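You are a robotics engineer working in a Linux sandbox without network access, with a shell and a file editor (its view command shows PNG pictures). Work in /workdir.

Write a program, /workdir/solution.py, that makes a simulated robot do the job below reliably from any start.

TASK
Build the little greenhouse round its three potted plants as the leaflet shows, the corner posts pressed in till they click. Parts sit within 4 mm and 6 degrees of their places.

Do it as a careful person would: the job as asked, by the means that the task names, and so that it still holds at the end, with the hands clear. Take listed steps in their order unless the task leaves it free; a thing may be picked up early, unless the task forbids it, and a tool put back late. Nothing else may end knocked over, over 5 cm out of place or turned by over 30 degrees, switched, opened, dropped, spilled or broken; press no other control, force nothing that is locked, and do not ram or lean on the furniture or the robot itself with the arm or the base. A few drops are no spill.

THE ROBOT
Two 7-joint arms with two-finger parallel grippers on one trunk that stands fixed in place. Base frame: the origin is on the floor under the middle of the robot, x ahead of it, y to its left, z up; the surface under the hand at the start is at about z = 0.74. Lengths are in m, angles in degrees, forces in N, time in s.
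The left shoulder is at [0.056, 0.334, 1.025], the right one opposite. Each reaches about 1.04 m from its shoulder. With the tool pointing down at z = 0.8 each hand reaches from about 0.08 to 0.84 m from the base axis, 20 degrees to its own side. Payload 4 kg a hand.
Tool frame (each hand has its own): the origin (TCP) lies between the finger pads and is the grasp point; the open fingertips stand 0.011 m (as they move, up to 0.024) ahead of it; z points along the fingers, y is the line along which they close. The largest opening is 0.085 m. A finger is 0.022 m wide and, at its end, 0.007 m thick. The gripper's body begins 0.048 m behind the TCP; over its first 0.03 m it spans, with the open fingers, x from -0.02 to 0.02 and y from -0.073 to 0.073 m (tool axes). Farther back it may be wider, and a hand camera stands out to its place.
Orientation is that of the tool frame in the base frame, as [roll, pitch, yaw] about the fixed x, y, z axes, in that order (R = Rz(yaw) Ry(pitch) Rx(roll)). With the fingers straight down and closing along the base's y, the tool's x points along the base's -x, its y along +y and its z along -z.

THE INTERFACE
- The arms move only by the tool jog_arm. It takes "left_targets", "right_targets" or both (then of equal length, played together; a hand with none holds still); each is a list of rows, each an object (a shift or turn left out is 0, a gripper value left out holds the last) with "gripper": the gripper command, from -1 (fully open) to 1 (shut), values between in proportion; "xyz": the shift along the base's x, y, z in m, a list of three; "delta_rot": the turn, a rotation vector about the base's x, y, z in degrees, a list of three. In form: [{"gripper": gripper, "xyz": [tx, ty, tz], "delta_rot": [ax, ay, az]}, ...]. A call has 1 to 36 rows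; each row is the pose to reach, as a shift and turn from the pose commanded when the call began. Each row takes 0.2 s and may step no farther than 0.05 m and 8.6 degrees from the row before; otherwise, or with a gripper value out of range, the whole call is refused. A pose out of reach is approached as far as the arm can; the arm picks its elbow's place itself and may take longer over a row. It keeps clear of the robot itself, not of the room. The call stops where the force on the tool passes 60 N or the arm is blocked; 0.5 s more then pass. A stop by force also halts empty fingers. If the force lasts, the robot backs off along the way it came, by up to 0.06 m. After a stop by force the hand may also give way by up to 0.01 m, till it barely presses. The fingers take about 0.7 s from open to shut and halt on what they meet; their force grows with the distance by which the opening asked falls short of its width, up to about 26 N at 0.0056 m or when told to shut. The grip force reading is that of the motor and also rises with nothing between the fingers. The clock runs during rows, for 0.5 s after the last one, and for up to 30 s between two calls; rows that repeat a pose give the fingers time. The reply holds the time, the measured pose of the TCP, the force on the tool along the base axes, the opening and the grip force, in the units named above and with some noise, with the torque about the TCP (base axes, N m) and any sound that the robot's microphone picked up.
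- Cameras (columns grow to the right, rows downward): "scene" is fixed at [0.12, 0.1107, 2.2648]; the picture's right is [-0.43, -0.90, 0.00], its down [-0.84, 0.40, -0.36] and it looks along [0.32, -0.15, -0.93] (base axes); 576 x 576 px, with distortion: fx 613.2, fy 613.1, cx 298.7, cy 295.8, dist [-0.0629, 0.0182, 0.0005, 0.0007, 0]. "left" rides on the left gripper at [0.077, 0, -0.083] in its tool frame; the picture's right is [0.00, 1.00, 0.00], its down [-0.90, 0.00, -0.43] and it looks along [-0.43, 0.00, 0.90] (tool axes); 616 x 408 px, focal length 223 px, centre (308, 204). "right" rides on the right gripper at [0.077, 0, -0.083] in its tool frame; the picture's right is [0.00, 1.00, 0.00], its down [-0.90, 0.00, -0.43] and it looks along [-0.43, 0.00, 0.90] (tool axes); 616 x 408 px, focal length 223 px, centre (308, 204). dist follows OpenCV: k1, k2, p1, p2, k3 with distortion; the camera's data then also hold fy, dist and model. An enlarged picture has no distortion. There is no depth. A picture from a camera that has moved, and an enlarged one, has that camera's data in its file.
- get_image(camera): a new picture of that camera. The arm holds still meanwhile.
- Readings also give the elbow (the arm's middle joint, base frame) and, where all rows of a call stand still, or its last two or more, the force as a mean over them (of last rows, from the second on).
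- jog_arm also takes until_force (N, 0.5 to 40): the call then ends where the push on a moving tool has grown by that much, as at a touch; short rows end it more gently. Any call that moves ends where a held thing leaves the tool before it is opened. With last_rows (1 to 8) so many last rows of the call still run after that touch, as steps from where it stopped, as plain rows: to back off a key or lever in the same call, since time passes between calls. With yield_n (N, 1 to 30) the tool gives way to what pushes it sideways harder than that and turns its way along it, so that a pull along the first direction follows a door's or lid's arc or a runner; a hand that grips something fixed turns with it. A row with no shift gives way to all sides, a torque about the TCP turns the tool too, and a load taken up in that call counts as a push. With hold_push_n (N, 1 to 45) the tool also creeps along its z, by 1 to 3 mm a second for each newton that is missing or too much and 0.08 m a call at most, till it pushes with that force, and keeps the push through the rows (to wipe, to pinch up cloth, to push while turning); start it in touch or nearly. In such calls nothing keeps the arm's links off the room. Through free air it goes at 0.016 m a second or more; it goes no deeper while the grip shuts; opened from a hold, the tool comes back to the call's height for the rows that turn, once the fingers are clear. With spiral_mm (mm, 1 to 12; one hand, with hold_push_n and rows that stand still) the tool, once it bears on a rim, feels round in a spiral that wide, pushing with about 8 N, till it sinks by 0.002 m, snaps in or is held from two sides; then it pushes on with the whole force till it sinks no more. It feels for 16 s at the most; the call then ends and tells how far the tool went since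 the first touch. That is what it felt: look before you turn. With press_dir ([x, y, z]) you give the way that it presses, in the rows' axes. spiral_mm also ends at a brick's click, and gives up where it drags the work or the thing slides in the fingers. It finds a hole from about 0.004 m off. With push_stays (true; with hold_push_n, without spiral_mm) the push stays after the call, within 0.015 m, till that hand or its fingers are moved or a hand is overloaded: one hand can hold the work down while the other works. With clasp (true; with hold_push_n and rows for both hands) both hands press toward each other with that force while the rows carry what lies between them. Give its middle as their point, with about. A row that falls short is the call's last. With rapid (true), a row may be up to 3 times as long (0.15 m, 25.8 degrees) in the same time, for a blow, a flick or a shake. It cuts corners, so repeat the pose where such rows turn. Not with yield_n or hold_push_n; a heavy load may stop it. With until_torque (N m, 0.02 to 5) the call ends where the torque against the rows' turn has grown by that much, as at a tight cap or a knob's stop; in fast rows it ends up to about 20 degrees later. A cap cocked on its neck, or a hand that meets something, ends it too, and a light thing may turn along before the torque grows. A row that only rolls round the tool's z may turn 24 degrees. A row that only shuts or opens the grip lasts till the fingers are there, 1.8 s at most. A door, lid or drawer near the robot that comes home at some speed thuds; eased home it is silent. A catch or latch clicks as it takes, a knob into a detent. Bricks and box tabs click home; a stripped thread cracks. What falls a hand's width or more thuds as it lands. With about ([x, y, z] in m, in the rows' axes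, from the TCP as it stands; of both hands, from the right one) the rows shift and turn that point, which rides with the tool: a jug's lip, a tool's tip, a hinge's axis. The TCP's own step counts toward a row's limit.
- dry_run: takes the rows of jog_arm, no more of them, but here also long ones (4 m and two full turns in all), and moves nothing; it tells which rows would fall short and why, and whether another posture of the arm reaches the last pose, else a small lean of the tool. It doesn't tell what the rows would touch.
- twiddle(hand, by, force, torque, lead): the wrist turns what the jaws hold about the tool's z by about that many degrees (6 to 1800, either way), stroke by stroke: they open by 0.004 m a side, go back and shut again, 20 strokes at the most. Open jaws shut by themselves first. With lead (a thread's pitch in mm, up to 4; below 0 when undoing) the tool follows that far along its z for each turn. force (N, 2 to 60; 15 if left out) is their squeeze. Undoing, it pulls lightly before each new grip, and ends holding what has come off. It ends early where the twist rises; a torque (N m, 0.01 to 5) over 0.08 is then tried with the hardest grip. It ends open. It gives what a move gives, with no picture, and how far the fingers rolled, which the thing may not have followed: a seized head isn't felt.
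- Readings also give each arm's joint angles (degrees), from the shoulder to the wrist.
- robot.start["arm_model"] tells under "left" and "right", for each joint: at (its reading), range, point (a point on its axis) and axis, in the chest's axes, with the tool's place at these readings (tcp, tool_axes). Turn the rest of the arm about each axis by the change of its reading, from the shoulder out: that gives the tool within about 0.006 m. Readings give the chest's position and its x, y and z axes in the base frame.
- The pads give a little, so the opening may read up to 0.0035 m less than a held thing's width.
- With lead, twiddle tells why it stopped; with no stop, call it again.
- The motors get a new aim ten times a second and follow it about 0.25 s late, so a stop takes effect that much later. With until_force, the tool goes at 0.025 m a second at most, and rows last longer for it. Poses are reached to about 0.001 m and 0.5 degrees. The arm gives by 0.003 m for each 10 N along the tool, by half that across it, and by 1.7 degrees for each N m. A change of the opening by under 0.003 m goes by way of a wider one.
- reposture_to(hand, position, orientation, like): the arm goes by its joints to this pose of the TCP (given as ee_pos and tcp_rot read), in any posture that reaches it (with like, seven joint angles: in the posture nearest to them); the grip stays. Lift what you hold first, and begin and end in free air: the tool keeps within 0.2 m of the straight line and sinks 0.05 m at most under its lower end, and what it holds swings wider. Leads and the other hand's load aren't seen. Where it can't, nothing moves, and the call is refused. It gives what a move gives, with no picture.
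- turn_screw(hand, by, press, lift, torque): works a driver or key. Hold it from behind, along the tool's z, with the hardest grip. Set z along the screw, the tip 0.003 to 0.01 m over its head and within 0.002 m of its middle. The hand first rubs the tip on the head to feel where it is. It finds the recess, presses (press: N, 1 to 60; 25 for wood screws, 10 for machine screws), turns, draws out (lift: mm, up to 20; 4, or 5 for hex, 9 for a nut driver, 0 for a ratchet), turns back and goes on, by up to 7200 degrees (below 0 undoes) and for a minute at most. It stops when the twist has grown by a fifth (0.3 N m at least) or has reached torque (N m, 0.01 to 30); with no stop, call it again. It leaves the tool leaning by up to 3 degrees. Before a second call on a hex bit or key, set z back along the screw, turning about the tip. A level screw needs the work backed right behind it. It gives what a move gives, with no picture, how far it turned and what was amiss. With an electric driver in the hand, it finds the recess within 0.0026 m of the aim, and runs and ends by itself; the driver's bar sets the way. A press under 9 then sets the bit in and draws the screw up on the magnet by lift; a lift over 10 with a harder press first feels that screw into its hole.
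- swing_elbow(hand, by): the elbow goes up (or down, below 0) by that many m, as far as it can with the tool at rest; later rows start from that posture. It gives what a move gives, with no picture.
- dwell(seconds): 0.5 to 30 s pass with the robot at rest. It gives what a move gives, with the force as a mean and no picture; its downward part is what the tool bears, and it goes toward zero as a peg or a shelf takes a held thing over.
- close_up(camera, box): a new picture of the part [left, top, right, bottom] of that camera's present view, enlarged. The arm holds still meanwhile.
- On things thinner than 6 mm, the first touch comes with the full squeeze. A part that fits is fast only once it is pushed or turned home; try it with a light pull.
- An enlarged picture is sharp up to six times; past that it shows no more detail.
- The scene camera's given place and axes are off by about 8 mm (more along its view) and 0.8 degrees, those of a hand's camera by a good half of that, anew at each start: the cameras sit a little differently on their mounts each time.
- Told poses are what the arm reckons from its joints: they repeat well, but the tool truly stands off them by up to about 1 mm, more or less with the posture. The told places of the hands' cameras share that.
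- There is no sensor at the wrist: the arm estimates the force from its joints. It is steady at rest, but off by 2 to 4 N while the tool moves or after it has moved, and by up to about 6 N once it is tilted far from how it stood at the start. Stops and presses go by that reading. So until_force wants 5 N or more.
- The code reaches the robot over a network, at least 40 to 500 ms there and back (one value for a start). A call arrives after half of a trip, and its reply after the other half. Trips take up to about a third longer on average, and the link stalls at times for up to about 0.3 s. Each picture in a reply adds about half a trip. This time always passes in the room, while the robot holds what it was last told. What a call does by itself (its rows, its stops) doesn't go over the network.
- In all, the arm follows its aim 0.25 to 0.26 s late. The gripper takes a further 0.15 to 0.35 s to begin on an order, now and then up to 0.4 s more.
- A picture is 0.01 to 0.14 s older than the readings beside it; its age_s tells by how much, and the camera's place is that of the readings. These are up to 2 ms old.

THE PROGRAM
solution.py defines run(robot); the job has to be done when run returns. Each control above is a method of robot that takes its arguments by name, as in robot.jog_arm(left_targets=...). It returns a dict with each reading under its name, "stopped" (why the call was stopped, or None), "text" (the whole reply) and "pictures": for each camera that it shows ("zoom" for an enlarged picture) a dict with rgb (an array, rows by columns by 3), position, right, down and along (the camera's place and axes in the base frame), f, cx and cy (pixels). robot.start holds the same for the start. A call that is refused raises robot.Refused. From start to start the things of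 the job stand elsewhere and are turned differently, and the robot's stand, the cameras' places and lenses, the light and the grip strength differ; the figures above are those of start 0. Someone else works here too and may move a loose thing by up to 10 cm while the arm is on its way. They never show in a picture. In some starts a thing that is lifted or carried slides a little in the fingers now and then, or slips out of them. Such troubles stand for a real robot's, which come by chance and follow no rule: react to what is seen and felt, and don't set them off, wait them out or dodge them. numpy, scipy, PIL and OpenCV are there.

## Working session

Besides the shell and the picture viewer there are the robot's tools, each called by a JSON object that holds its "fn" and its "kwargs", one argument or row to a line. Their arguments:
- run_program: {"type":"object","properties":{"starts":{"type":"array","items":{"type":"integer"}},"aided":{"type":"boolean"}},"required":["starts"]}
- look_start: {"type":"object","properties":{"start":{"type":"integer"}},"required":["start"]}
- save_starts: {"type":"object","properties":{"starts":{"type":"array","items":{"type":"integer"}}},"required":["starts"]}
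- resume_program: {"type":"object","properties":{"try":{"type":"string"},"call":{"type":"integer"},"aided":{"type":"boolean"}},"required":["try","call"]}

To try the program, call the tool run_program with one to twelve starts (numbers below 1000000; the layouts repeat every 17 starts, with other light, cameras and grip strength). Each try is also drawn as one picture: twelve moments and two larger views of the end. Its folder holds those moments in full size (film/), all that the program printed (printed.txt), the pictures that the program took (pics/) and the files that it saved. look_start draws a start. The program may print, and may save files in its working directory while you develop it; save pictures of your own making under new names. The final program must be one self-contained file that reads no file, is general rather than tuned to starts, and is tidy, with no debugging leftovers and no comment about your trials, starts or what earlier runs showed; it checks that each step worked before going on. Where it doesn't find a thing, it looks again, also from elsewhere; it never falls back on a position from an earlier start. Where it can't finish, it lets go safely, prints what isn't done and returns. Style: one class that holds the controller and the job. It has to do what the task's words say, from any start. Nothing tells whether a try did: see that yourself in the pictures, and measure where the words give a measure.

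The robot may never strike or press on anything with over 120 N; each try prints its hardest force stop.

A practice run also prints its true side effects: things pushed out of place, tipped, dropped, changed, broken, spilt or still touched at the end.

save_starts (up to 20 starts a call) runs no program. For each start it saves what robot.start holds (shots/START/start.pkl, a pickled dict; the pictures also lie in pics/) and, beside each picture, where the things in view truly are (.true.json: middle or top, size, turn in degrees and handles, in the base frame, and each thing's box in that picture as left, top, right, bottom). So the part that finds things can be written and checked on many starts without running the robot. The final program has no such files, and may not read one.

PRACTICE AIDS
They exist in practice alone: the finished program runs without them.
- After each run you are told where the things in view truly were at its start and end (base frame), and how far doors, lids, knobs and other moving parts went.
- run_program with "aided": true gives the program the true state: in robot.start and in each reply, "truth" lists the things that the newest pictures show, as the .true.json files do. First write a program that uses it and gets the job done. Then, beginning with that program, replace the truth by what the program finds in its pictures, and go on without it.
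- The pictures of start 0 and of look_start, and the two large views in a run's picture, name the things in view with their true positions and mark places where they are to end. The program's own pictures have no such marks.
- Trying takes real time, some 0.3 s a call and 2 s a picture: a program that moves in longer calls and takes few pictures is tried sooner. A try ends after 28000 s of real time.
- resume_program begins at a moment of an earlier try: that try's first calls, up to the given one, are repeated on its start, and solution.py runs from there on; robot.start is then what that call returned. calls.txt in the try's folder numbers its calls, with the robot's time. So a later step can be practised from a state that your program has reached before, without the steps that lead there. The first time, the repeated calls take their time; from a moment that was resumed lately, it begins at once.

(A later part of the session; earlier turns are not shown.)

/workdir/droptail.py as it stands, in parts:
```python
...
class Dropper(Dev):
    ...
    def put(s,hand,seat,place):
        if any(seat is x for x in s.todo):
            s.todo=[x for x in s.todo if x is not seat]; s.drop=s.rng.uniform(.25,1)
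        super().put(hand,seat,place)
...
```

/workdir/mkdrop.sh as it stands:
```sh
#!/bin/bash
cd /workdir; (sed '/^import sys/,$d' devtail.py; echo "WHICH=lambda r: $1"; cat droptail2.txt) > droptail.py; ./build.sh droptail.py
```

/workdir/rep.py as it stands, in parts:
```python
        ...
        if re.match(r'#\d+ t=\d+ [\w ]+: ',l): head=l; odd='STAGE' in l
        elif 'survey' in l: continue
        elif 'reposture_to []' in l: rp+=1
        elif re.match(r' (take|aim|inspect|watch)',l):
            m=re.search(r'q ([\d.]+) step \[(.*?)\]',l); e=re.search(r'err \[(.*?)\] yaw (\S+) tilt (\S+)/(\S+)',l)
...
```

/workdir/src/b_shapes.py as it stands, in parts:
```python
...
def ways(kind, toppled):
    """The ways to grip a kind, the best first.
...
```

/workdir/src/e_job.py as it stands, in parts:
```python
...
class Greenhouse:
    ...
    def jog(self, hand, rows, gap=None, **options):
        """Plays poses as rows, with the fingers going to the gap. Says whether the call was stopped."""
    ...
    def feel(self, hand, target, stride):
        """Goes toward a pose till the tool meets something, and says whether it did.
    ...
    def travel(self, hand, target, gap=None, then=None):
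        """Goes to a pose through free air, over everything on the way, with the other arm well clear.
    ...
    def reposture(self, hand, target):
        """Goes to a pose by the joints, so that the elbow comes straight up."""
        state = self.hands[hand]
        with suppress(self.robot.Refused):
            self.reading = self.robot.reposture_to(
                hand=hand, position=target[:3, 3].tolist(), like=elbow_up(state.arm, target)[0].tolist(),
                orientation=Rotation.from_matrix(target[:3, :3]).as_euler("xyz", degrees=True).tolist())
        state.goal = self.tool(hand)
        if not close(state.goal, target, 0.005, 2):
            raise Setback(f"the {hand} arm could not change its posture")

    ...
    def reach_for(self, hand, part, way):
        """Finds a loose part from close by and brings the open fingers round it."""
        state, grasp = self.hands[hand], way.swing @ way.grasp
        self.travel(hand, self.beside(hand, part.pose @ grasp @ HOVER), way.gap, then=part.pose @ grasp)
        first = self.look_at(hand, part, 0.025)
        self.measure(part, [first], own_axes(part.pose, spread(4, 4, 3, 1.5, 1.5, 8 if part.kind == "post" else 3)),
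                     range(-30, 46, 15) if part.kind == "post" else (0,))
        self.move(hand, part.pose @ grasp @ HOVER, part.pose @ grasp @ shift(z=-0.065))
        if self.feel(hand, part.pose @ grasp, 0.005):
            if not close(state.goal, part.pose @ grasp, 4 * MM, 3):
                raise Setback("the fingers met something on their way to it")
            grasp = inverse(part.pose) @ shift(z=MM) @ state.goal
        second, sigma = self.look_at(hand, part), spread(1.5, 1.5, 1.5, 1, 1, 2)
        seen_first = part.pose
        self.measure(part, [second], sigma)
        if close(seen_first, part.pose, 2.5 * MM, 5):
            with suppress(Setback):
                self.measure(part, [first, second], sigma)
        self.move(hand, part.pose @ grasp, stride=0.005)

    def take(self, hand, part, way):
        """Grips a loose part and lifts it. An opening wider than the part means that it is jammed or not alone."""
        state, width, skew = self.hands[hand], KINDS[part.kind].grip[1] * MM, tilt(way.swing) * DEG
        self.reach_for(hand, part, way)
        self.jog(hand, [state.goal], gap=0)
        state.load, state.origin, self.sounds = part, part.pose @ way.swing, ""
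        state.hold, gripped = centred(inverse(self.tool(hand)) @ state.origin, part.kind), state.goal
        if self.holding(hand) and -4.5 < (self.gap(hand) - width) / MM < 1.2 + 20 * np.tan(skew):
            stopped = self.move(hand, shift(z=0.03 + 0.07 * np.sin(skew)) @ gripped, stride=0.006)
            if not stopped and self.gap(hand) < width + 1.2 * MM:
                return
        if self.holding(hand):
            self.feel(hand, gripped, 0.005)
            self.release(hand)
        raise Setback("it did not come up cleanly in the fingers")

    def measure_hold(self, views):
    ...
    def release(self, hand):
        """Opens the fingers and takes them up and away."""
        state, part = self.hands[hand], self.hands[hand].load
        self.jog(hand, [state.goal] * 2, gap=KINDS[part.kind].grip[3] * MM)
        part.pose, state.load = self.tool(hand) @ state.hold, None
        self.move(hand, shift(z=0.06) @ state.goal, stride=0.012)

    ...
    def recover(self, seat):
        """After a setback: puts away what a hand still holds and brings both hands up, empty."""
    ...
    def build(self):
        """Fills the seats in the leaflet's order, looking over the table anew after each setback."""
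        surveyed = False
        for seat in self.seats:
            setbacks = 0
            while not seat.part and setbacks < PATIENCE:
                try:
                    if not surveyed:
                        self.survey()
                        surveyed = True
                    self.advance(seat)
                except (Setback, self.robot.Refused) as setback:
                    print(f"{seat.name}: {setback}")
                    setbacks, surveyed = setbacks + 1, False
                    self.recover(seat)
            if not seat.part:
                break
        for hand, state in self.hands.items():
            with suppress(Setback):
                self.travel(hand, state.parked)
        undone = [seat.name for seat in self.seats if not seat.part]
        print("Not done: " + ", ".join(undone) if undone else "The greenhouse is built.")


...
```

```bash
cd /workdir && sed -i "s/r' (take|aim|inspect|watch)'/r' (take|reach_for|aim|watch)'/; s/^        elif 'survey' in l: continue/        elif 'survey' in l or l.startswith(' inspect'): continue/" rep.py && python3 rep.py '020_start23[1-578]' | cut -c1-190
```

```text
== 020_start231 real time 1662
#67 t=108 potted ruby houseleek: right cost 7.5 lean 90 yaw -89>-44 from [ 484.4 -356.9 756.2] STAGE
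#264 t=432 left wall pane: left cost 1.6 lean 12 yaw 90>-0 from [580.2 449. 746.9]
 aim #277 n2 q 0.97 step [ 0.3 0.1 -21.9 -0.1 0. -0. ] err [ 0.1 0.5 -0.5] yaw 0.7 tilt 0.3/0 qs [19, 20, 22, 41, 42, 43, 19]
#356 t=567 roof frame: right cost 1.0 lean 22 yaw 18>90 from [ 752.5 -281.6 749.3]
 site q 0.48 [ 0.1 -0.2 0.1 -0. 0. -0. ]
#404 t=643 near roof pane: right cost 1.8 lean 22 yaw -28>-28 from [ 499.9 -190.1 748. ] STAGE
 take #412 n1 q 0.16 step [0. 0. 0. 0. 0. 0.] err [-16.6 47.3 -0.2] yaw -0.2 tilt 0.2/0
#412 t=658 SETBACK it is not where it was expected
#443 t=688 near roof pane: right cost 2.3 lean 22 yaw -28>-28 from [ 516.6 -237.7 748. ] STAGE
#459 t=722 near roof pane: left cost 1.1 lean 30 yaw 2>-0 from [475.1 34.7 740.5]
 take #465 n1 q 0.99 step [ 0. 0.2 -0.6 0.1 -0.3 3.1] err [ 0.4 -0.2 -0.2] yaw -0.1 tilt 0.7/0
 aim #475 n1 q 0.86 step [0.1 0.3 0.1 4. 0.4 0.2] err [ 0. -0.4 -0.6] yaw 0.1 tilt 19.8/19 qs [39, 39, 30, 30, 15, 14, 39]
   repostures 6
== 020_start232 real time 1609
#67 t=117 potted ruby houseleek: right cost 7.6 lean 90 yaw -96>-51 from [ 434. -346.6 758.2] STAGE
#356 t=619 roof frame: right cost 0.8 lean 12 yaw -83>90 from [ 625.3 -264.1 748.7]
 aim #371 n1 q 0.97 step [ 1. 0.1 -7.9 0.2 -0.7 0.1] err [-0.2 -0.6 0.1] yaw 0.3 tilt 0.9/1 qs [48, 48, 48, 48, 48, 47, 47]
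#405 t=701 near roof pane: right cost 1.8 lean 22 yaw -30>-30 from [ 509.2 -205.7 755.8] STAGE
   repostures 3
== 020_start233 real time 1556
#110 t=208 potted golden sedum: right cost 7.6 lean 90 yaw -99>-54 from [ 580.8 -454.9 756.5] STAGE
   repostures 2
== 020_start234 real time 1513
   repostures 3
== 020_start235 real time 1461
#158 t=304 far left post: left cost 0.2 lean 12 yaw -4>0 from [732.1 399.6 765. ]
 take #161 n1 q 0.82 step [ 1.2 -0.6 1.7 0.2 -0.1 4.4] err [ 0.4 -1.2 1.9] yaw 0.2 tilt 0.3/0
#310 t=569 near wall pane: left cost 0.9 lean 12 yaw -90>-90 from [680.5 430. 747.5]
 take #313 n1 q 0.88 step [ 1.4 3.2 0.2 -1.2 -0.3 -0.1] err [ 1.4 -1.2 -0.7] yaw 0.0 tilt 0.5/1
   repostures 3
== 020_start237 real time 1430
#198 t=338 near left post: left cost 0.6 lean 22 yaw 0>-0 from [783.1 409.8 766.8]
 aim #211 n1 q 0.86 step [-0. 0.1 -3.1 0.2 -0.1 0.1] err [-0.3 0.2 -1.2] yaw 0.0 tilt 0.3/1 qs [26, 27, 27, 15, 14, 14, 20]
   repostures 4
== 020_start238 real time 1299
   repostures 1
```

```bash
cd /workdir && python3 - <<'E'
p='src/e_job.py'; s=open(p).read()
def rep(a,b):
    global s
    assert s.count(a)==1,(s.count(a),a); s=s.replace(a,b)
rep('''            self.feel(hand, gripped, 0.005)
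            self.release(hand)
''','''            self.feel(hand, gripped, 0.005)
            self.jog(hand, [state.goal] * 2, gap=way.gap)
            state.load = None
''')
rep('''                    self.recover(seat)
''','''                    with suppress(self.robot.Refused):
                        self.recover(seat)
''')
rep('''            with suppress(Setback):
                self.travel(hand, state.parked)
''','''            with suppress(Setback, self.robot.Refused):
                self.travel(hand, state.parked)
''')
open(p,'w').write(s)
E
sed -i 's/s.drop=s.rng.uniform(.25,1)/s.drop=s.rng.uniform(.35,.9)/' droptail2.txt; ./mkdrop.sh "[int(r.integers(7,11))]"
```

```text
(no output)
```

{"fn": "run_program", "kwargs": {
  "starts": [240,241,242,243,244,245],
  "aided": true
}}

```text
start 240: the program ran to its end; ended at 815 s after 485 calls; force stops 0; side effects: none; picture: runs/021_start240/film.png
truly, at the start (base frame, m): potted ruby houseleek middle [0.362, -0.147, 0.773], turned 16.0 degrees; potted white ghost plant middle [0.446, -0.096, 0.774], turned 68.0 degrees; potted golden sedum middle [0.382, -0.3, 0.783], turned 3.0 degrees; long wall pane middle [0.576, 0.294, 0.795], turned -93.0 degrees; long wall pane middle [0.626, 0.292, 0.795], turned -93.0 degrees; short wall pane middle [0.53, 0.367, 0.795], turned -93.0 degrees; short wall pane middle [0.523, 0.227, 0.795], turned -93.0 degrees; roof frame middle [0.686, -0.388, 0.77], turned -79.0 degrees; roof pane middle [0.45, 0.337, 0.764], turned 86.0 degrees; roof pane middle [0.51, -0.305, 0.766], turned -90.0 degrees; ridge cap middle [0.349, 0.127, 0.754], turned -90.0 degrees; corner post middle [0.685, 0.379, 0.809], turned -93.0 degrees; corner post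 middle [0.682, 0.319, 0.809], turned -93.0 degrees; corner post middle [0.679, 0.259, 0.809], turned -93.0 degrees; corner post middle [0.676, 0.199, 0.809], turned -93.0 degrees; slate base middle [0.575, -0.015, 0.756], turned -90.0 degrees
truly, at the end (base frame, m): potted ruby houseleek middle [0.575, 0.044, 0.795], turned 16.0 degrees; potted white ghost plant middle [0.575, -0.015, 0.796], turned 128.0 degrees; potted golden sedum middle [0.575, -0.075, 0.796], turned 153.0 degrees; long wall pane middle [0.584, 0.31, 0.795], turned -92.0 degrees; long wall pane middle [0.632, 0.3, 0.795], turned -92.0 degrees; short wall pane middle [0.575, -0.115, 0.808], turned 180.0 degrees; short wall pane middle [0.576, 0.084, 0.808], turned 0.0 degrees; roof frame middle [0.686, -0.388, 0.77], turned -79.0 degrees; roof pane middle [0.453, 0.341, 0.764], turned 88.0 degrees; roof pane middle [0.51, -0.305, 0.766], turned -90.0 degrees; ridge cap middle [0.349, 0.127, 0.754], turned -90.0 degrees; corner post middle [0.52, 0.085, 0.806], turned -90.0 degrees; corner post middle [0.63, 0.085, 0.806], turned -90.0 degrees; corner post middle [0.63, -0.115, 0.806], turned -90.0 degrees; corner post middle [0.52, -0.115, 0.806], turned -90.0 degrees; slate base middle [0.575, -0.015, 0.756], turned -90.0 degrees
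left wall pane ok 3

start 241: the program ran to its end; ended at 523 s after 316 calls; force stops 0; side effects: none; picture: runs/021_start241/film.png
truly, at the start (base frame, m): potted ruby houseleek middle [0.525, -0.358, 0.773], turned -78.0 degrees; potted white ghost plant middle [0.48, 0.029, 0.774], turned -93.0 degrees; potted golden sedum middle [0.443, -0.183, 0.783], turned 104.0 degrees; long wall pane middle [0.629, 0.38, 0.795], turned -90.0 degrees; long wall pane middle [0.679, 0.38, 0.795], turned -90.0 degrees; short wall pane middle [0.579, 0.45, 0.795], turned -90.0 degrees; short wall pane middle [0.579, 0.31, 0.795], turned -90.0 degrees; roof frame middle [0.734, -0.276, 0.771], turned 169.0 degrees; roof pane middle [0.515, 0.38, 0.766], turned -90.0 degrees; roof pane middle [0.56, -0.205, 0.766], turned -90.0 degrees; ridge cap middle [0.451, 0.312, 0.765], turned -98.0 degrees; corner post middle [0.733, 0.47, 0.809], turned -90.0 degrees; corner post middle [0.733, 0.41, 0.809], turned -90.0 degrees; corner post middle [0.733, 0.35, 0.809], turned -90.0 degrees; corner post middle [0.733, 0.29, 0.809], turned -90.0 degrees; greenhouse pane board middle [0.595, 0.38, 0.755], turned -90.0 degrees
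truly, at the end (base frame, m): potted ruby houseleek middle [0.625, 0.145, 0.795], turned -18.0 degrees; potted white ghost plant middle [0.625, 0.085, 0.796], turned -33.0 degrees; potted golden sedum middle [0.625, 0.025, 0.796], turned -166.0 degrees; long wall pane middle [0.628, 0.38, 0.795], turned -90.0 degrees; long wall pane middle [0.679, 0.38, 0.795], turned -90.0 degrees; short wall pane middle [0.624, -0.016, 0.809], turned -180.0 degrees; short wall pane middle [0.578, 0.31, 0.795], turned -90.0 degrees; roof frame middle [0.734, -0.276, 0.771], turned 169.0 degrees; roof pane middle [0.515, 0.38, 0.766], turned -90.0 degrees; roof pane middle [0.56, -0.205, 0.766], turned -90.0 degrees; ridge cap middle [0.451, 0.312, 0.765], turned -97.0 degrees; corner post middle [0.68, -0.015, 0.806], turned -90.0 degrees; corner post middle [0.57, 0.185, 0.806], turned -89.0 degrees; corner post middle [0.68, 0.185, 0.806], turned -90.0 degrees; corner post middle [0.57, -0.015, 0.806], turned -90.0 degrees; slate base middle [0.625, 0.085, 0.756], turned -90.0 degrees
right wall pane ok 1

start 242: the program ran to its end; ended at 910 s after 454 calls; force stops 0; side effects: none; picture: runs/021_start242/film.png
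truly, at the start (base frame, m): potted ruby houseleek middle [0.443, -0.279, 0.782], turned 128.0 degrees; potted white ghost plant middle [0.474, 0.0, 0.774], turned 48.0 degrees; potted golden sedum middle [0.474, -0.094, 0.774], turned 6.0 degrees; long wall pane middle [0.629, 0.28, 0.795], turned -90.0 degrees; long wall pane middle [0.679, 0.28, 0.795], turned -90.0 degrees; short wall pane middle [0.579, 0.35, 0.795], turned -90.0 degrees; short wall pane middle [0.579, 0.21, 0.795], turned -90.0 degrees; roof frame middle [0.672, -0.366, 0.771], turned 85.0 degrees; roof pane middle [0.515, 0.28, 0.766], turned -90.0 degrees; roof pane middle [0.56, -0.305, 0.766], turned -90.0 degrees; ridge cap middle [0.452, 0.28, 0.765], turned -90.0 degrees; corner post middle [0.733, 0.37, 0.809], turned -90.0 degrees; corner post middle [0.733, 0.31, 0.809], turned -90.0 degrees; corner post middle [0.733, 0.25, 0.809], turned -90.0 degrees; corner post middle [0.733, 0.19, 0.809], turned -90.0 degrees; greenhouse roof board middle [0.595, -0.305, 0.748], turned -90.0 degrees
truly, at the end (base frame, m): potted ruby houseleek middle [0.625, 0.045, 0.795], turned -171.0 degrees; potted white ghost plant middle [0.625, -0.015, 0.796], turned -12.0 degrees; potted golden sedum middle [0.625, -0.075, 0.796], turned -53.0 degrees; long wall pane middle [0.63, 0.28, 0.795], turned -90.0 degrees; long wall pane middle [0.68, 0.28, 0.795], turned -90.0 degrees; short wall pane middle [0.625, -0.115, 0.808], turned 1.0 degrees; short wall pane middle [0.625, 0.085, 0.808], turned 0.0 degrees; roof frame middle [0.672, -0.366, 0.771], turned 85.0 degrees; roof pane middle [0.515, 0.28, 0.766], turned -90.0 degrees; roof pane middle [0.56, -0.305, 0.766], turned -90.0 degrees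; ridge cap middle [0.452, 0.28, 0.765], turned -90.0 degrees; corner post middle [0.68, 0.085, 0.806], turned -89.0 degrees; corner post middle [0.57, -0.115, 0.806], turned -90.0 degrees; corner post middle [0.57, 0.085, 0.806], turned -90.0 degrees; corner post middle [0.68, -0.115, 0.806], turned -90.0 degrees; slate base middle [0.625, -0.015, 0.756], turned -90.0 degrees
left wall pane ok 2

start 243: the program ran to its end; ended at 692 s after 379 calls; force stops 0; side effects: none; picture: runs/021_start243/film.png
truly, at the start (base frame, m): potted ruby houseleek middle [0.395, -0.315, 0.782], turned 17.0 degrees; potted white ghost plant middle [0.707, 0.084, 0.774], turned -55.0 degrees; potted golden sedum middle [0.416, 0.095, 0.774], turned -33.0 degrees; long wall pane middle [0.579, 0.38, 0.795], turned -90.0 degrees; long wall pane middle [0.629, 0.38, 0.795], turned -90.0 degrees; short wall pane middle [0.529, 0.45, 0.795], turned -90.0 degrees; short wall pane middle [0.529, 0.31, 0.795], turned -90.0 degrees; roof frame middle [0.635, -0.205, 0.771], turned -90.0 degrees; roof pane middle [0.465, 0.38, 0.766], turned -90.0 degrees; roof pane middle [0.514, -0.348, 0.759], turned 97.0 degrees; ridge cap middle [0.402, 0.38, 0.765], turned -90.0 degrees; corner post middle [0.683, 0.47, 0.809], turned -90.0 degrees; corner post middle [0.683, 0.41, 0.809], turned -90.0 degrees; corner post middle [0.683, 0.35, 0.809], turned -90.0 degrees; corner post middle [0.683, 0.29, 0.809], turned -90.0 degrees; greenhouse roof board middle [0.545, -0.205, 0.748], turned -90.0 degrees
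truly, at the end (base frame, m): potted ruby houseleek middle [0.576, 0.145, 0.795], turned 107.0 degrees; potted white ghost plant middle [0.576, 0.085, 0.796], turned 65.0 degrees; potted golden sedum middle [0.575, 0.025, 0.796], turned 27.0 degrees; long wall pane middle [0.579, 0.38, 0.795], turned -90.0 degrees; long wall pane middle [0.63, 0.084, 0.808], turned 90.0 degrees; short wall pane middle [0.576, 0.184, 0.808], turned 180.0 degrees; short wall pane middle [0.576, -0.015, 0.808], turned 180.0 degrees; roof frame middle [0.635, -0.205, 0.771], turned -90.0 degrees; roof pane middle [0.465, 0.38, 0.766], turned -90.0 degrees; roof pane middle [0.514, -0.348, 0.759], turned 97.0 degrees; ridge cap middle [0.402, 0.38, 0.765], turned -90.0 degrees; corner post middle [0.52, 0.185, 0.806], turned -90.0 degrees; corner post middle [0.63, 0.185, 0.806], turned -90.0 degrees; corner post middle [0.63, -0.015, 0.806], turned -90.0 degrees; corner post middle [0.52, -0.015, 0.806], turned -90.0 degrees; slate base middle [0.575, 0.085, 0.756], turned -90.0 degrees
far wall pane ok 1

start 244: the program ran to its end; ended at 934 s after 534 calls; force stops 0; side effects: none; picture: runs/021_start244/film.png
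truly, at the start (base frame, m): potted ruby houseleek middle [0.445, -0.296, 0.782], turned -118.0 degrees; potted white ghost plant middle [0.457, 0.005, 0.774], turned 49.0 degrees; potted golden sedum middle [0.473, 0.135, 0.774], turned -119.0 degrees; long wall pane middle [0.628, 0.389, 0.795], turned -92.0 degrees; long wall pane middle [0.678, 0.387, 0.795], turned -92.0 degrees; short wall pane middle [0.58, 0.461, 0.795], turned -92.0 degrees; short wall pane middle [0.575, 0.321, 0.795], turned -92.0 degrees; roof frame middle [0.734, -0.283, 0.771], turned 159.0 degrees; roof pane middle [0.514, 0.393, 0.766], turned -92.0 degrees; roof pane middle [0.56, -0.205, 0.766], turned -90.0 degrees; ridge cap middle [0.451, 0.395, 0.765], turned -92.0 degrees; corner post middle [0.735, 0.475, 0.809], turned -92.0 degrees; corner post middle [0.733, 0.415, 0.809], turned -92.0 degrees; corner post middle [0.73, 0.355, 0.809], turned -92.0 degrees; corner post middle [0.728, 0.295, 0.809], turned -92.0 degrees; greenhouse pane board middle [0.594, 0.39, 0.755], turned -92.0 degrees
truly, at the end (base frame, m): potted ruby houseleek middle [0.624, 0.145, 0.795], turned -58.0 degrees; potted white ghost plant middle [0.626, 0.085, 0.796], turned -10.0 degrees; potted golden sedum middle [0.624, 0.024, 0.796], turned -59.0 degrees; long wall pane middle [0.585, 0.223, 0.778], turned 180.0 degrees; long wall pane middle [0.677, 0.387, 0.795], turned -92.0 degrees; short wall pane middle [0.624, 0.185, 0.808], turned -180.0 degrees; short wall pane middle [0.626, -0.015, 0.808], turned -180.0 degrees; roof frame middle [0.734, -0.283, 0.771], turned 159.0 degrees; roof pane middle [0.514, 0.393, 0.766], turned -92.0 degrees; roof pane middle [0.56, -0.205, 0.766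], turned -90.0 degrees; ridge cap middle [0.451, 0.395, 0.765], turned -92.0 degrees; corner post middle [0.68, -0.015, 0.806], turned -90.0 degrees; corner post middle [0.57, -0.015, 0.806], turned -90.0 degrees; corner post middle [0.57, 0.185, 0.806], turned -90.0 degrees; corner post middle [0.68, 0.185, 0.806], turned -90.0 degrees; slate base middle [0.625, 0.085, 0.756], turned -90.0 degrees
far wall pane LOST 5

start 245: the program ran to its end; ended at 1090 s after 583 calls; force stops 0; side effects: none; picture: runs/021_start245/film.png
truly, at the start (base frame, m): potted ruby houseleek middle [0.434, -0.336, 0.782], turned -23.0 degrees; potted white ghost plant middle [0.694, -0.202, 0.783], turned 91.0 degrees; potted golden sedum middle [0.462, -0.086, 0.774], turned 149.0 degrees; long wall pane middle [0.629, 0.28, 0.795], turned -90.0 degrees; long wall pane middle [0.679, 0.28, 0.795], turned -90.0 degrees; short wall pane middle [0.579, 0.35, 0.795], turned -90.0 degrees; short wall pane middle [0.579, 0.21, 0.795], turned -90.0 degrees; roof frame middle [0.744, -0.375, 0.771], turned 176.0 degrees; roof pane middle [0.515, 0.28, 0.766], turned -90.0 degrees; roof pane middle [0.567, -0.254, 0.765], turned 94.0 degrees; ridge cap middle [0.452, 0.28, 0.765], turned -90.0 degrees; corner post middle [0.733, 0.37, 0.809], turned -90.0 degrees; corner post middle [0.733, 0.31, 0.809], turned -90.0 degrees; corner post middle [0.733, 0.25, 0.809], turned -90.0 degrees; corner post middle [0.733, 0.19, 0.809], turned -90.0 degrees; greenhouse roof board middle [0.595, -0.305, 0.748], turned -90.0 degrees
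truly, at the end (base frame, m): potted ruby houseleek middle [0.625, 0.045, 0.795], turned -83.0 degrees; potted white ghost plant middle [0.625, -0.014, 0.796], turned 31.0 degrees; potted golden sedum middle [0.624, -0.076, 0.796], turned 89.0 degrees; long wall pane middle [0.629, 0.28, 0.795], turned -90.0 degrees; long wall pane middle [0.679, 0.28, 0.795], turned -90.0 degrees; short wall pane middle [0.579, 0.35, 0.795], turned -90.0 degrees; short wall pane middle [0.579, 0.21, 0.795], turned -90.0 degrees; roof frame middle [0.744, -0.375, 0.771], turned 176.0 degrees; roof pane middle [0.515, 0.28, 0.766], turned -90.0 degrees; roof pane middle [0.567, -0.254, 0.765], turned 94.0 degrees; ridge cap middle [0.452, 0.28, 0.765], turned -90.0 degrees; corner post middle [0.727, 0.076, 0.749], turned 30.0 degrees; corner post middle [0.57, -0.115, 0.806], turned -90.0 degrees; corner post middle [0.68, 0.085, 0.806], turned -90.0 degrees; corner post middle [0.68, -0.115, 0.806], turned -90.0 degrees; greenhouse leaflet middle [0.925, 0.051, 0.873], turned -75.0 degrees
near left post LOST 5
```

```bash
cd /workdir && ls && cp -r src bak/src021 && wc -l src/*.py && ls runs | tail -30
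```

```text
bak
build.sh
cal0.py
cal4_cam.pkl
cal4_tcp.pkl
chk.py
cs.py
devlib.py
devtail.py
droptail.py
droptail2.txt
exptail.py
geo1.py
geo2.py
kin.py
lay.py
mkdrop.sh
mont.py
pic.py
pics
rep.py
rp.py
runs
shots
solution.py
src
start0
t1.py
t10.py
t11.py
t12.py
t13.py
t14.py
t15.py
t16.py
t17.py
t18.py
t19.py
t2.py
t20.py
t21.py
t22.py
t23.py
t24.py
t25.py
t26.py
t27.py
t28.py
t29.py
t3.py
t30.py
t31.py
t32.py
t33.py
t34.py
t35.py
t36.py
t37.py
t38.py
t39.py
t4.py
t40.py
t41.py
t42.py
t43.py
t44.py
t45.py
t46.py
t47.py
t48.py
t49.py
t5.py
t50.py
t51.py
t52.py
t53.py
t54.py
t55.py
t6.py
t7.py
t8.py
t9.py
t_body.py
v
vt.py
  211 src/a_geometry.py
  150 src/b_shapes.py
  303 src/c_vision.py
  105 src/d_arms.py
  779 src/e_job.py
 1548 total
017_start213
017_start214
017_start215
017_start216
017_start217
017_start218
017_start219
018_start14
019_start220
019_start221
019_start222
019_start223
019_start224
019_start225
019_start226
019_start227
020_start231
020_start232
020_start233
020_start234
020_start235
020_start236
020_start237
020_start238
021_start240
021_start241
021_start242
021_start243
021_start244
021_start245
```

```bash
cd /workdir && cut -c1-220 runs/021_start245/dev.txt | head -150
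```

```text
  #1 t=8.8 reposture_to []
#4 t=11 survey wall -0.6199999999999999
  #46 t=71.9 reposture_to []
  #62 t=110.1 reposture_to []
#65 t=114 survey frame[ 744 -375  748] post[732 370 765] post[732 310 765] post[732 250 765] post[732 190 765] pot[ 433 -335  747] pot[ 695 -201  749] pot[462 -85 740] roof pane[514 280 756] roof pane[ 567 -252  755] cap
TILTED [] FOUND []
#65 t=114 potted ruby houseleek: right cost 0.5 lean 12 yaw 60>0 from [ 433.  -335.4  746.5] 
  reach_for #69 n1 q 0.97 step [-0.8 -0.8  1.4  0.1  0.2  0. ] err [-0.4 -0.5 -0.4] yaw 0.0 tilt 0.6/0 track [0. 0. 0. 0. 0. 0.]
  reach_for #73 n1 q 0.99 step [-0.2 -0.2  0.1 -0.4  0.2  0. ] err [-0.4 -0.6 -0.2] yaw 0.0 tilt 0.5/0 track [0. 0. 0. 0. 0. 0.]
  reach_for #73 n2 q 0.98 step [ 0.1 -0.   0.  -0.  -0.   0. ] err [-0.4 -0.6 -0.2] yaw 0.0 tilt 0.5/0 track [0. 0. 0. 0. 0. 0.]
    site q 0.99 [ 0.  -0.3 -0.1 -0.  -0.  -0. ]
  aim #79 n1 q 0.90 step [ 0.5 -0.  -0.1 -0.  -0.6  0. ] err [-0.5  0.2 -0.2] yaw 0.0 tilt 0.9/1 track [0. 0. 0. 0. 0. 0.] qs [43, 42, 40, 19, 17, 10, 42]
    site q 0.97 [ 0.1 -0.1 -0.1  0.   0.  -0. ]
  aim #82 n1 q 0.91 step [ 0.3 -0.   1.  -0.1  0.1  0. ] err [-0.4  0.2  0.7] yaw 0.0 tilt 0.2/0 track [0. 0. 0. 0. 0. 0.] qs [42, 41, 39, 19, 13, 8, 42]
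  #84 t=163.6 jog_arm ["stopped in row 11 (right hand): the force on the tool changed by as much as was asked; the commanded pose now lies on the row's line, as far along as the tool got"]
    rest [-0.1  0.4  0.5] F [-1.4, 0.8, 1.3]  
  inspect #89 pot n1 q [98, 98] a [47, 46] off [ 0.   0.4 -0.8 -0.4 -0.3 -0. ] err [-0.4  0.4 -0.7] yaw 0.0 tilt 0.5/0
#89 t=170 potted white ghost plant: right cost 0.3 lean 12 yaw -0>-60 from [ 694.7 -201.3  748.6] 
  reach_for #92 n1 q 0.93 step [-0.9 -0.3 -0.8 -0.   0.2 -0. ] err [-0.4  0.4 -1.5] yaw 0.0 tilt 0.4/0 track [0. 0. 0. 0. 0. 0.]
  reach_for #96 n1 q 0.94 step [-0.7 -0.2  0.   0.   0.5  0. ] err [-0.9  0.2 -1.5] yaw 0.0 tilt 0.1/0 track [0. 0. 0. 0. 0. 0.]
  reach_for #96 n2 q 0.95 step [ 0.1  0.   0.  -0.  -0.   0. ] err [-0.8  0.2 -1.5] yaw 0.0 tilt 0.1/0 track [0. 0. 0. 0. 0. 0.]
    site q 0.94 [-0.4  0.   0.   0.  -0.  -0.1]
  aim #102 n1 q 0.92 step [ 0.5 -0.   0.9  0.  -0.2  0. ] err [0.2 0.4 0.2] yaw 0.0 tilt 0.3/0 track [0. 0. 0. 0. 0. 0.] qs [44, 43, 40, 19, 18, 10, 44]
    site q 0.96 [-0.4  0.   0.1  0.   0.  -0. ]
  aim #105 n1 q 0.94 step [ 0.1  0.   0.3  0.  -0.   0. ] err [ 0.1  0.6 -0.1] yaw 0.0 tilt 0.1/0 track [0. 0. 0. 0. 0. 0.] qs [42, 41, 39, 19, 10, 10, 41]
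  #107 t=197.9 jog_arm ["stopped in row 11 (right hand): the force on the tool changed by as much as was asked; the commanded pose now lies on the row's line, as far along as the tool got"]
    rest [-0.   0.5  0.7] F [-2.1, -0.3, -0.1]  
  inspect #112 pot n1 q [95, 96] a [42, 41] off [-0.5  0.3 -0.2 -0.3 -0.8  0. ] err [-0.2  0.2 -1.3] yaw 0.0 tilt 0.8/0
#112 t=203 potted golden sedum: left cost 0.3 lean 12 yaw 0>-60 from [462.2 -85.4 740.2] 
  reach_for #116 n1 q 0.04 step [0. 0. 0. 0. 0. 0.] err [  9.3 -88.3  -0.1] yaw 0.0 tilt 0.2/0 track [0. 0. 0. 0. 0. 0.]
#116 t=215 SETBACK it is not where it was expected
#147 t=249 survey frame[ 744 -375  749] post[732 370 764] post[732 249 764] post[732 309 764] post[733 189 764] pot[453   3 740] roof pane[ 567 -252  755] roof pane[514 279 756] cap[451 279 762] long pane[680 279 748] lo
TILTED [] FOUND []
#147 t=249 potted golden sedum: left cost 0.3 lean 12 yaw 0>-60 from [453.    3.4 740.3] 
  reach_for #151 n1 q 0.99 step [-0.3  0.3 -1.   0.6  0.3  0. ] err [-0.1  0.7 -1. ] yaw 0.0 tilt 0.5/0 track [0. 0. 0. 0. 0. 0.]
  reach_for #155 n1 q 0.98 step [ 0.1 -0.2  0.1 -0.1  0.  -0. ] err [ 0.   0.6 -0.9] yaw 0.0 tilt 0.5/0 track [0. 0. 0. 0. 0. 0.]
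  reach_for #155 n2 q 0.98 step [-0.   0.  -0.1  0.   0.   0. ] err [-0.   0.6 -1. ] yaw 0.0 tilt 0.5/0 track [0. 0. 0. 0. 0. 0.]
    site q 0.95 [-0.  -0.1 -0.  -0.   0.   0.1]
  aim #161 n1 q 0.97 step [ 0.9 -0.2  0.8 -0.2 -0.3 -0. ] err [ 0.   0.5 -0.4] yaw 0.0 tilt 0.5/1 track [0. 0. 0. 0. 0. 0.] qs [49, 49, 48, 24, 19, 16, 49]
    site q 0.95 [ 0.2 -0.1 -0.1 -0.   0.  -0. ]
  aim #164 n1 q 0.95 step [ 0.  -0.1 -0.1 -0.1 -0.1 -0. ] err [-0.6  0.5 -1. ] yaw 0.0 tilt 0.2/0 track [0. 0. 0. 0. 0. 0.] qs [48, 48, 47, 41, 13, 10, 48]
  #166 t=293.9 jog_arm ["stopped in row 11 (left hand): the force on the tool changed by as much as was asked; the commanded pose now lies on the row's line, as far along as the tool got"]
    rest [-0.6 -0.3  0.6] F [-3.5, -0.4, 2.8]  
  inspect #171 pot n1 q [99, 99] a [50, 49] off [ 0.1 -0.9 -0.1  0.2  0.2 -0. ] err [-0.3  0.9 -1. ] yaw 0.0 tilt 0.3/0
#171 t=299 far right post: left cost 1.9 lean 30 yaw -1>0 from [732.6 189.1 763.7] 
  reach_for #174 n1 q 0.90 step [-0.5  0.7  1.7  0.3  0.3  1. ] err [-0.7 -0.1  0.6] yaw 0.1 tilt 0.2/0 track [0. 0. 0. 0. 0. 0.]
  reach_for #178 n1 q 0.76 step [ 0.5  0.1 -0.5  0.  -0.1  0. ] err [-0.3 -0.   0.1] yaw 0.1 tilt 0.1/0 track [0. 0. 0. 0. 0. 0.]
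  reach_for #178 n2 q 0.82 step [-0.1 -0.1  0.1 -0.   0.1 -0. ] err [-0.3 -0.   0.2] yaw 0.1 tilt 0.1/0 track [0. 0. 0. 0. 0. 0.]
    site q 0.95 [ 0.2 -0.1  0.2 -0.  -0.   0. ]
  aim #184 n1 q 0.83 step [ 0.2 -0.1 -1.5  0.1 -0.2  0. ] err [ 0.   0.1 -1.3] yaw 0.1 tilt 0.1/0 track [0. 0. 0. 0. 0. 0.] qs [26, 27, 25, 14, 13, 13, 21]
    site q 0.98 [ 0.2 -0.1  0.1 -0.  -0.   0.1]
  aim #187 n1 q 0.83 step [-0.1 -0.1 -0.3 -0.  -0.   0. ] err [-0.5  0.  -2.1] yaw 0.1 tilt 0.1/0 track [0. 0. 0. 0. 0. 0.] qs [28, 29, 23, 12, 13, 9, 27]
  #189 t=327.3 jog_arm ['heard: snap', "stopped in row 13 (left hand): the force on the tool changed by as much as was asked; the commanded pose now lies on the row's line, as far along as the tool got"]
    rest [-0.1  0.2 -1.2] F [-1.8, -1.8, 6.2] heard: snap 
#191 t=331 far left post: left cost 0.2 lean 12 yaw 0>0 from [732.2 369.5 764.5] 
  reach_for #194 n1 q 0.90 step [ 0.2 -0.1  1.6 -0.1  0.  -0.4] err [-0.5 -0.5  1.2] yaw 0.1 tilt 0.2/0 track [0. 0. 0. 0. 0. 0.]
  reach_for #198 n1 q 0.70 step [ 0.5  0.5 -0.3  0.1  0.1 -0.1] err [ 0.2 -0.   1. ] yaw -0.0 tilt 0.3/0 track [0. 0. 0. 0. 0. 0.]
  reach_for #198 n2 q 0.82 step [-0.1 -0.1 -0.4 -0.  -0.2  0.1] err [-0.1 -0.1  0.5] yaw 0.1 tilt 0.1/0 track [0. 0. 0. 0. 0. 0.]
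  #202 t=349.8 jog_arm ['heard: thud', 'stopped in row 16 (left hand): the held thing left the tool; the commanded pose is now the measured one']
#202 t=350 SETBACK it slipped out of the fingers
  #236 t=390.1 reposture_to []
#246 t=409 survey frame[ 744 -374  749] post[725 121 750] post[732 250 764] post[777 609 755] roof pane[514 280 756] roof pane[ 567 -252  755] cap[451 279 762] long pane[630 280 749] long pane[680 280 748] short pane[579
TILTED [('corner pos', [0.727, 0.076, 0.749], 90)] FOUND [('post', [0.727, 0.056, 0.749], 90), ('post', [0.842, 0.609, 0.755], 90)]
#255 t=441 survey examine post [(90, 88, 39), (90, 58, 17), (90, 57, 23), (90, 56, 23)] err [-1.   0.2  0.2] yaw -3.8 tilt 90.1/90
#264 t=455 survey examine post [(88, 30, 6), (91, 46, 7), (89, 24, 5), (89, 25, 4)] err [ 91.4 306.5 -59.8] yaw 0.0 tilt 90.8/0
#264 t=455 far left post: left cost 0.2 lean 12 yaw 0>0 from [732.  249.9 764.5] 
  reach_for #267 n1 q 0.87 step [ 0.2 -0.5  1.5 -0.  -0.  -0. ] err [-0.6 -0.6  1.1] yaw 0.0 tilt 0.2/0 track [0. 0. 0. 0. 0. 0.]
  reach_for #271 n1 q 0.57 step [ 0.4  0.5 -0.2  0.   0.1  0.1] err [-0.1 -0.1  1. ] yaw 0.2 tilt 0.3/0 track [0. 0. 0. 0. 0. 0.]
  reach_for #271 n2 q 0.76 step [-0.1 -0.1 -0.2  0.  -0.2 -0.2] err [-0.3 -0.2  0.8] yaw -0.0 tilt 0.1/0 track [0. 0. 0. 0. 0. 0.]
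    site q 0.97 [ 0.4 -0.5  0.3 -0.  -0.  -0. ]
  aim #277 n1 q 0.91 step [ 0.2 -0.4 -1.1 -0.2 -0.3 -0. ] err [-0.2 -0.2 -0.5] yaw -0.0 tilt 0.3/0 track [0. 0. 0. 0. 0. 0.] qs [28, 28, 19, 16, 13, 15, 25]
    site q 0.99 [ 0.4 -0.4  0.2 -0.  -0.   0.1]
  aim #280 n1 q 0.91 step [-0.1 -0.1 -0.4 -0.1 -0.1 -0. ] err [-0.1 -0.  -1.1] yaw 0.1 tilt 0.2/0 track [0. 0. 0. 0. 0. 0.] qs [28, 28, 21, 17, 16, 16, 26]
  #282 t=482.8 jog_arm ['heard: snap', "stopped in row 12 (left hand): the force on the tool changed by as much as was asked; the commanded pose now lies on the row's line, as far along as the tool got"]
    rest [ 0.1  0.1 -0.6] F [-0.8, -1.1, 4.6] heard: snap 
#284 t=486 SETBACK no hand can take it to its place
  #317 t=534.9 reposture_to []
#326 t=552 survey frame[ 744 -374  748] post[725 121 750] post[732 310 764] roof pane[514 279 756] roof pane[ 567 -252  754] cap[451 279 763] long pane[630 280 749] long pane[679 280 748] short pane[579 350 748] short pa
TILTED [('corner pos', [0.727, 0.076, 0.749], 90)] FOUND [('post', [0.727, 0.056, 0.749], 90)]
  #328 t=569.3 reposture_to []
  #333 t=579.4 reposture_to []
#339 t=587 survey examine post [(90, 90, 41), (90, 43, 17), (90, 53, 23), (90, 54, 23)] err [-0.9  0.3  0.3] yaw -18.8 tilt 90.1/90
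#339 t=587 near right post: left cost 0.2 lean 12 yaw 0>0 from [732.  309.7 764. ] 
  reach_for #342 n1 q 0.88 step [ 0.5 -0.3  2.1 -0.  -0.2 -0.3] err [-0.5 -0.5  1.2] yaw 0.0 tilt 0.1/0 track [0. 0. 0. 0. 0. 0.]
  reach_for #346 n1 q 0.71 step [ 0.5  0.7 -0.5  0.   0.2 -0.3] err [0.2 0.2 0.7] yaw -0.3 tilt 0.3/0 track [0. 0. 0. 0. 0. 0.]
  reach_for #346 n2 q 0.78 step [-0.2 -0.2 -0.9 -0.  -0.3  0.2] err [-0.3  0.  -0.2] yaw -0.0 tilt 0.1/0 track [0. 0. 0. 0. 0. 0.]
    site q 0.92 [ 0.3 -0.3 -0.1  0.   0.   0. ]
  aim #353 n1 q 0.80 step [-0.1 -0.5 -0.6 -0.2 -0.2 -0. ] err [-0.9  0.3 -0.8] yaw -0.0 tilt 0.3/0 track [0. 0. 0. 0. 0. 0.] qs [25, 26, 21, 14, 15, 13, 23]
    site q 0.92 [ 0.1 -0.1 -0.   0.  -0.  -0.1]
  aim #356 n1 q 0.84 step [-0.1 -0.1 -0.2 -0.1  0.  -0. ] err [-0.6  0.3 -0.9] yaw -0.1 tilt 0.2/0 track [0. 0. 0. 0. 0. 0.] qs [27, 27, 18, 13, 15, 13, 22]
  #358 t=618.9 jog_arm ['heard: snap', "stopped in row 12 (left hand): the force on the tool changed by as much as was asked; the commanded pose now lies on the row's line, as far along as the tool got"]
    rest [-0.  -0.2 -0.6] F [-0.8, -2.0, 2.7] heard: snap 
#360 t=622 SETBACK no hand can take it to its place
  #373 t=660.1 reposture_to []
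  #385 t=673.7 reposture_to []
#404 t=700 survey frame[ 744 -374  749] post[725 121 750] roof pane[ 567 -252  755] roof pane[514 279 756] cap[451 279 764] long pane[679 280 748] long pane[629 280 748] short pane[579 349 749] short pane[580 210 749]
TILTED [('corner pos', [0.727, 0.076, 0.749], 90)] FOUND [('post', [0.726, 0.056, 0.749], 90)]
  #406 t=717.7 reposture_to []
  #411 t=727.7 reposture_to []
#417 t=735 survey examine post [(90, 91, 42), (91, 55, 24), (90, 51, 23), (90, 52, 23)] err [-1.   0.2  0.4] yaw -17.1 tilt 90.1/90
#417 t=735 SETBACK no hand can take it to its place
  #430 t=774.4 reposture_to []
#459 t=811 survey frame[ 744 -374  749] post[725 121 750] roof pane[514 280 756] roof pane[ 567 -252  755] cap[451 280 762] long pane[624 279 748] long pane[679 280 748] short pane[579 350 748] short pane[580 210 748]
TILTED [('corner pos', [0.727, 0.076, 0.749], 90)] FOUND [('post', [0.727, 0.056, 0.749], 90)]
  #461 t=829.1 reposture_to []
  #466 t=839.2 reposture_to []
#472 t=846 survey examine post [(90, 91, 40), (89, 41, 16), (90, 56, 23), (90, 56, 23)] err [-0.9  0.4  0.5] yaw -5.9 tilt 90.2/90
#472 t=846 SETBACK no hand can take it to its place
  #485 t=885.5 reposture_to []
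#514 t=920 survey frame[ 744 -375  748] post[725 121 749] roof pane[514 279 756] roof pane[ 567 -253  754] cap[451 279 763] long pane[629 280 749] long pane[679 280 748] short pane[578 349 748] short pane[579 210 748]
TILTED [('corner pos', [0.727, 0.076, 0.749], 90)] FOUND [('post', [0.726, 0.056, 0.749], 90)]
  #516 t=937.5 reposture_to []
  #521 t=947.8 reposture_to []
#527 t=956 survey examine post [(90, 90, 41), (91, 36, 17), (90, 57, 24), (90, 58, 24)] err [-1.1  0.1  0.2] yaw -7.1 tilt 90.2/90
#527 t=956 SETBACK no hand can take it to its place
  #540 t=998.0 reposture_to []
#569 t=1034 survey frame[ 744 -374  750] post[725 121 750] roof pane[ 567 -252  755] roof pane[514 279 756] cap[451 279 763] long pane[680 280 748] long pane[630 280 749] short pane[579 349 749] short pane[580 210 749]
TILTED [('corner pos', [0.727, 0.076, 0.749], 90)] FOUND [('post', [0.726, 0.056, 0.75], 90)]
  #571 t=1052.0 reposture_to []
  #576 t=1062.3 reposture_to []
#582 t=1070 survey examine post [(90, 92, 42), (92, 51, 17), (90, 57, 24), (90, 55, 23)] err [-0.8  0.3  0.4] yaw -6.0 tilt 90.3/90
#582 t=1070 SETBACK no hand can take it to its place
RESULT near left post False 5
real time 1975
```

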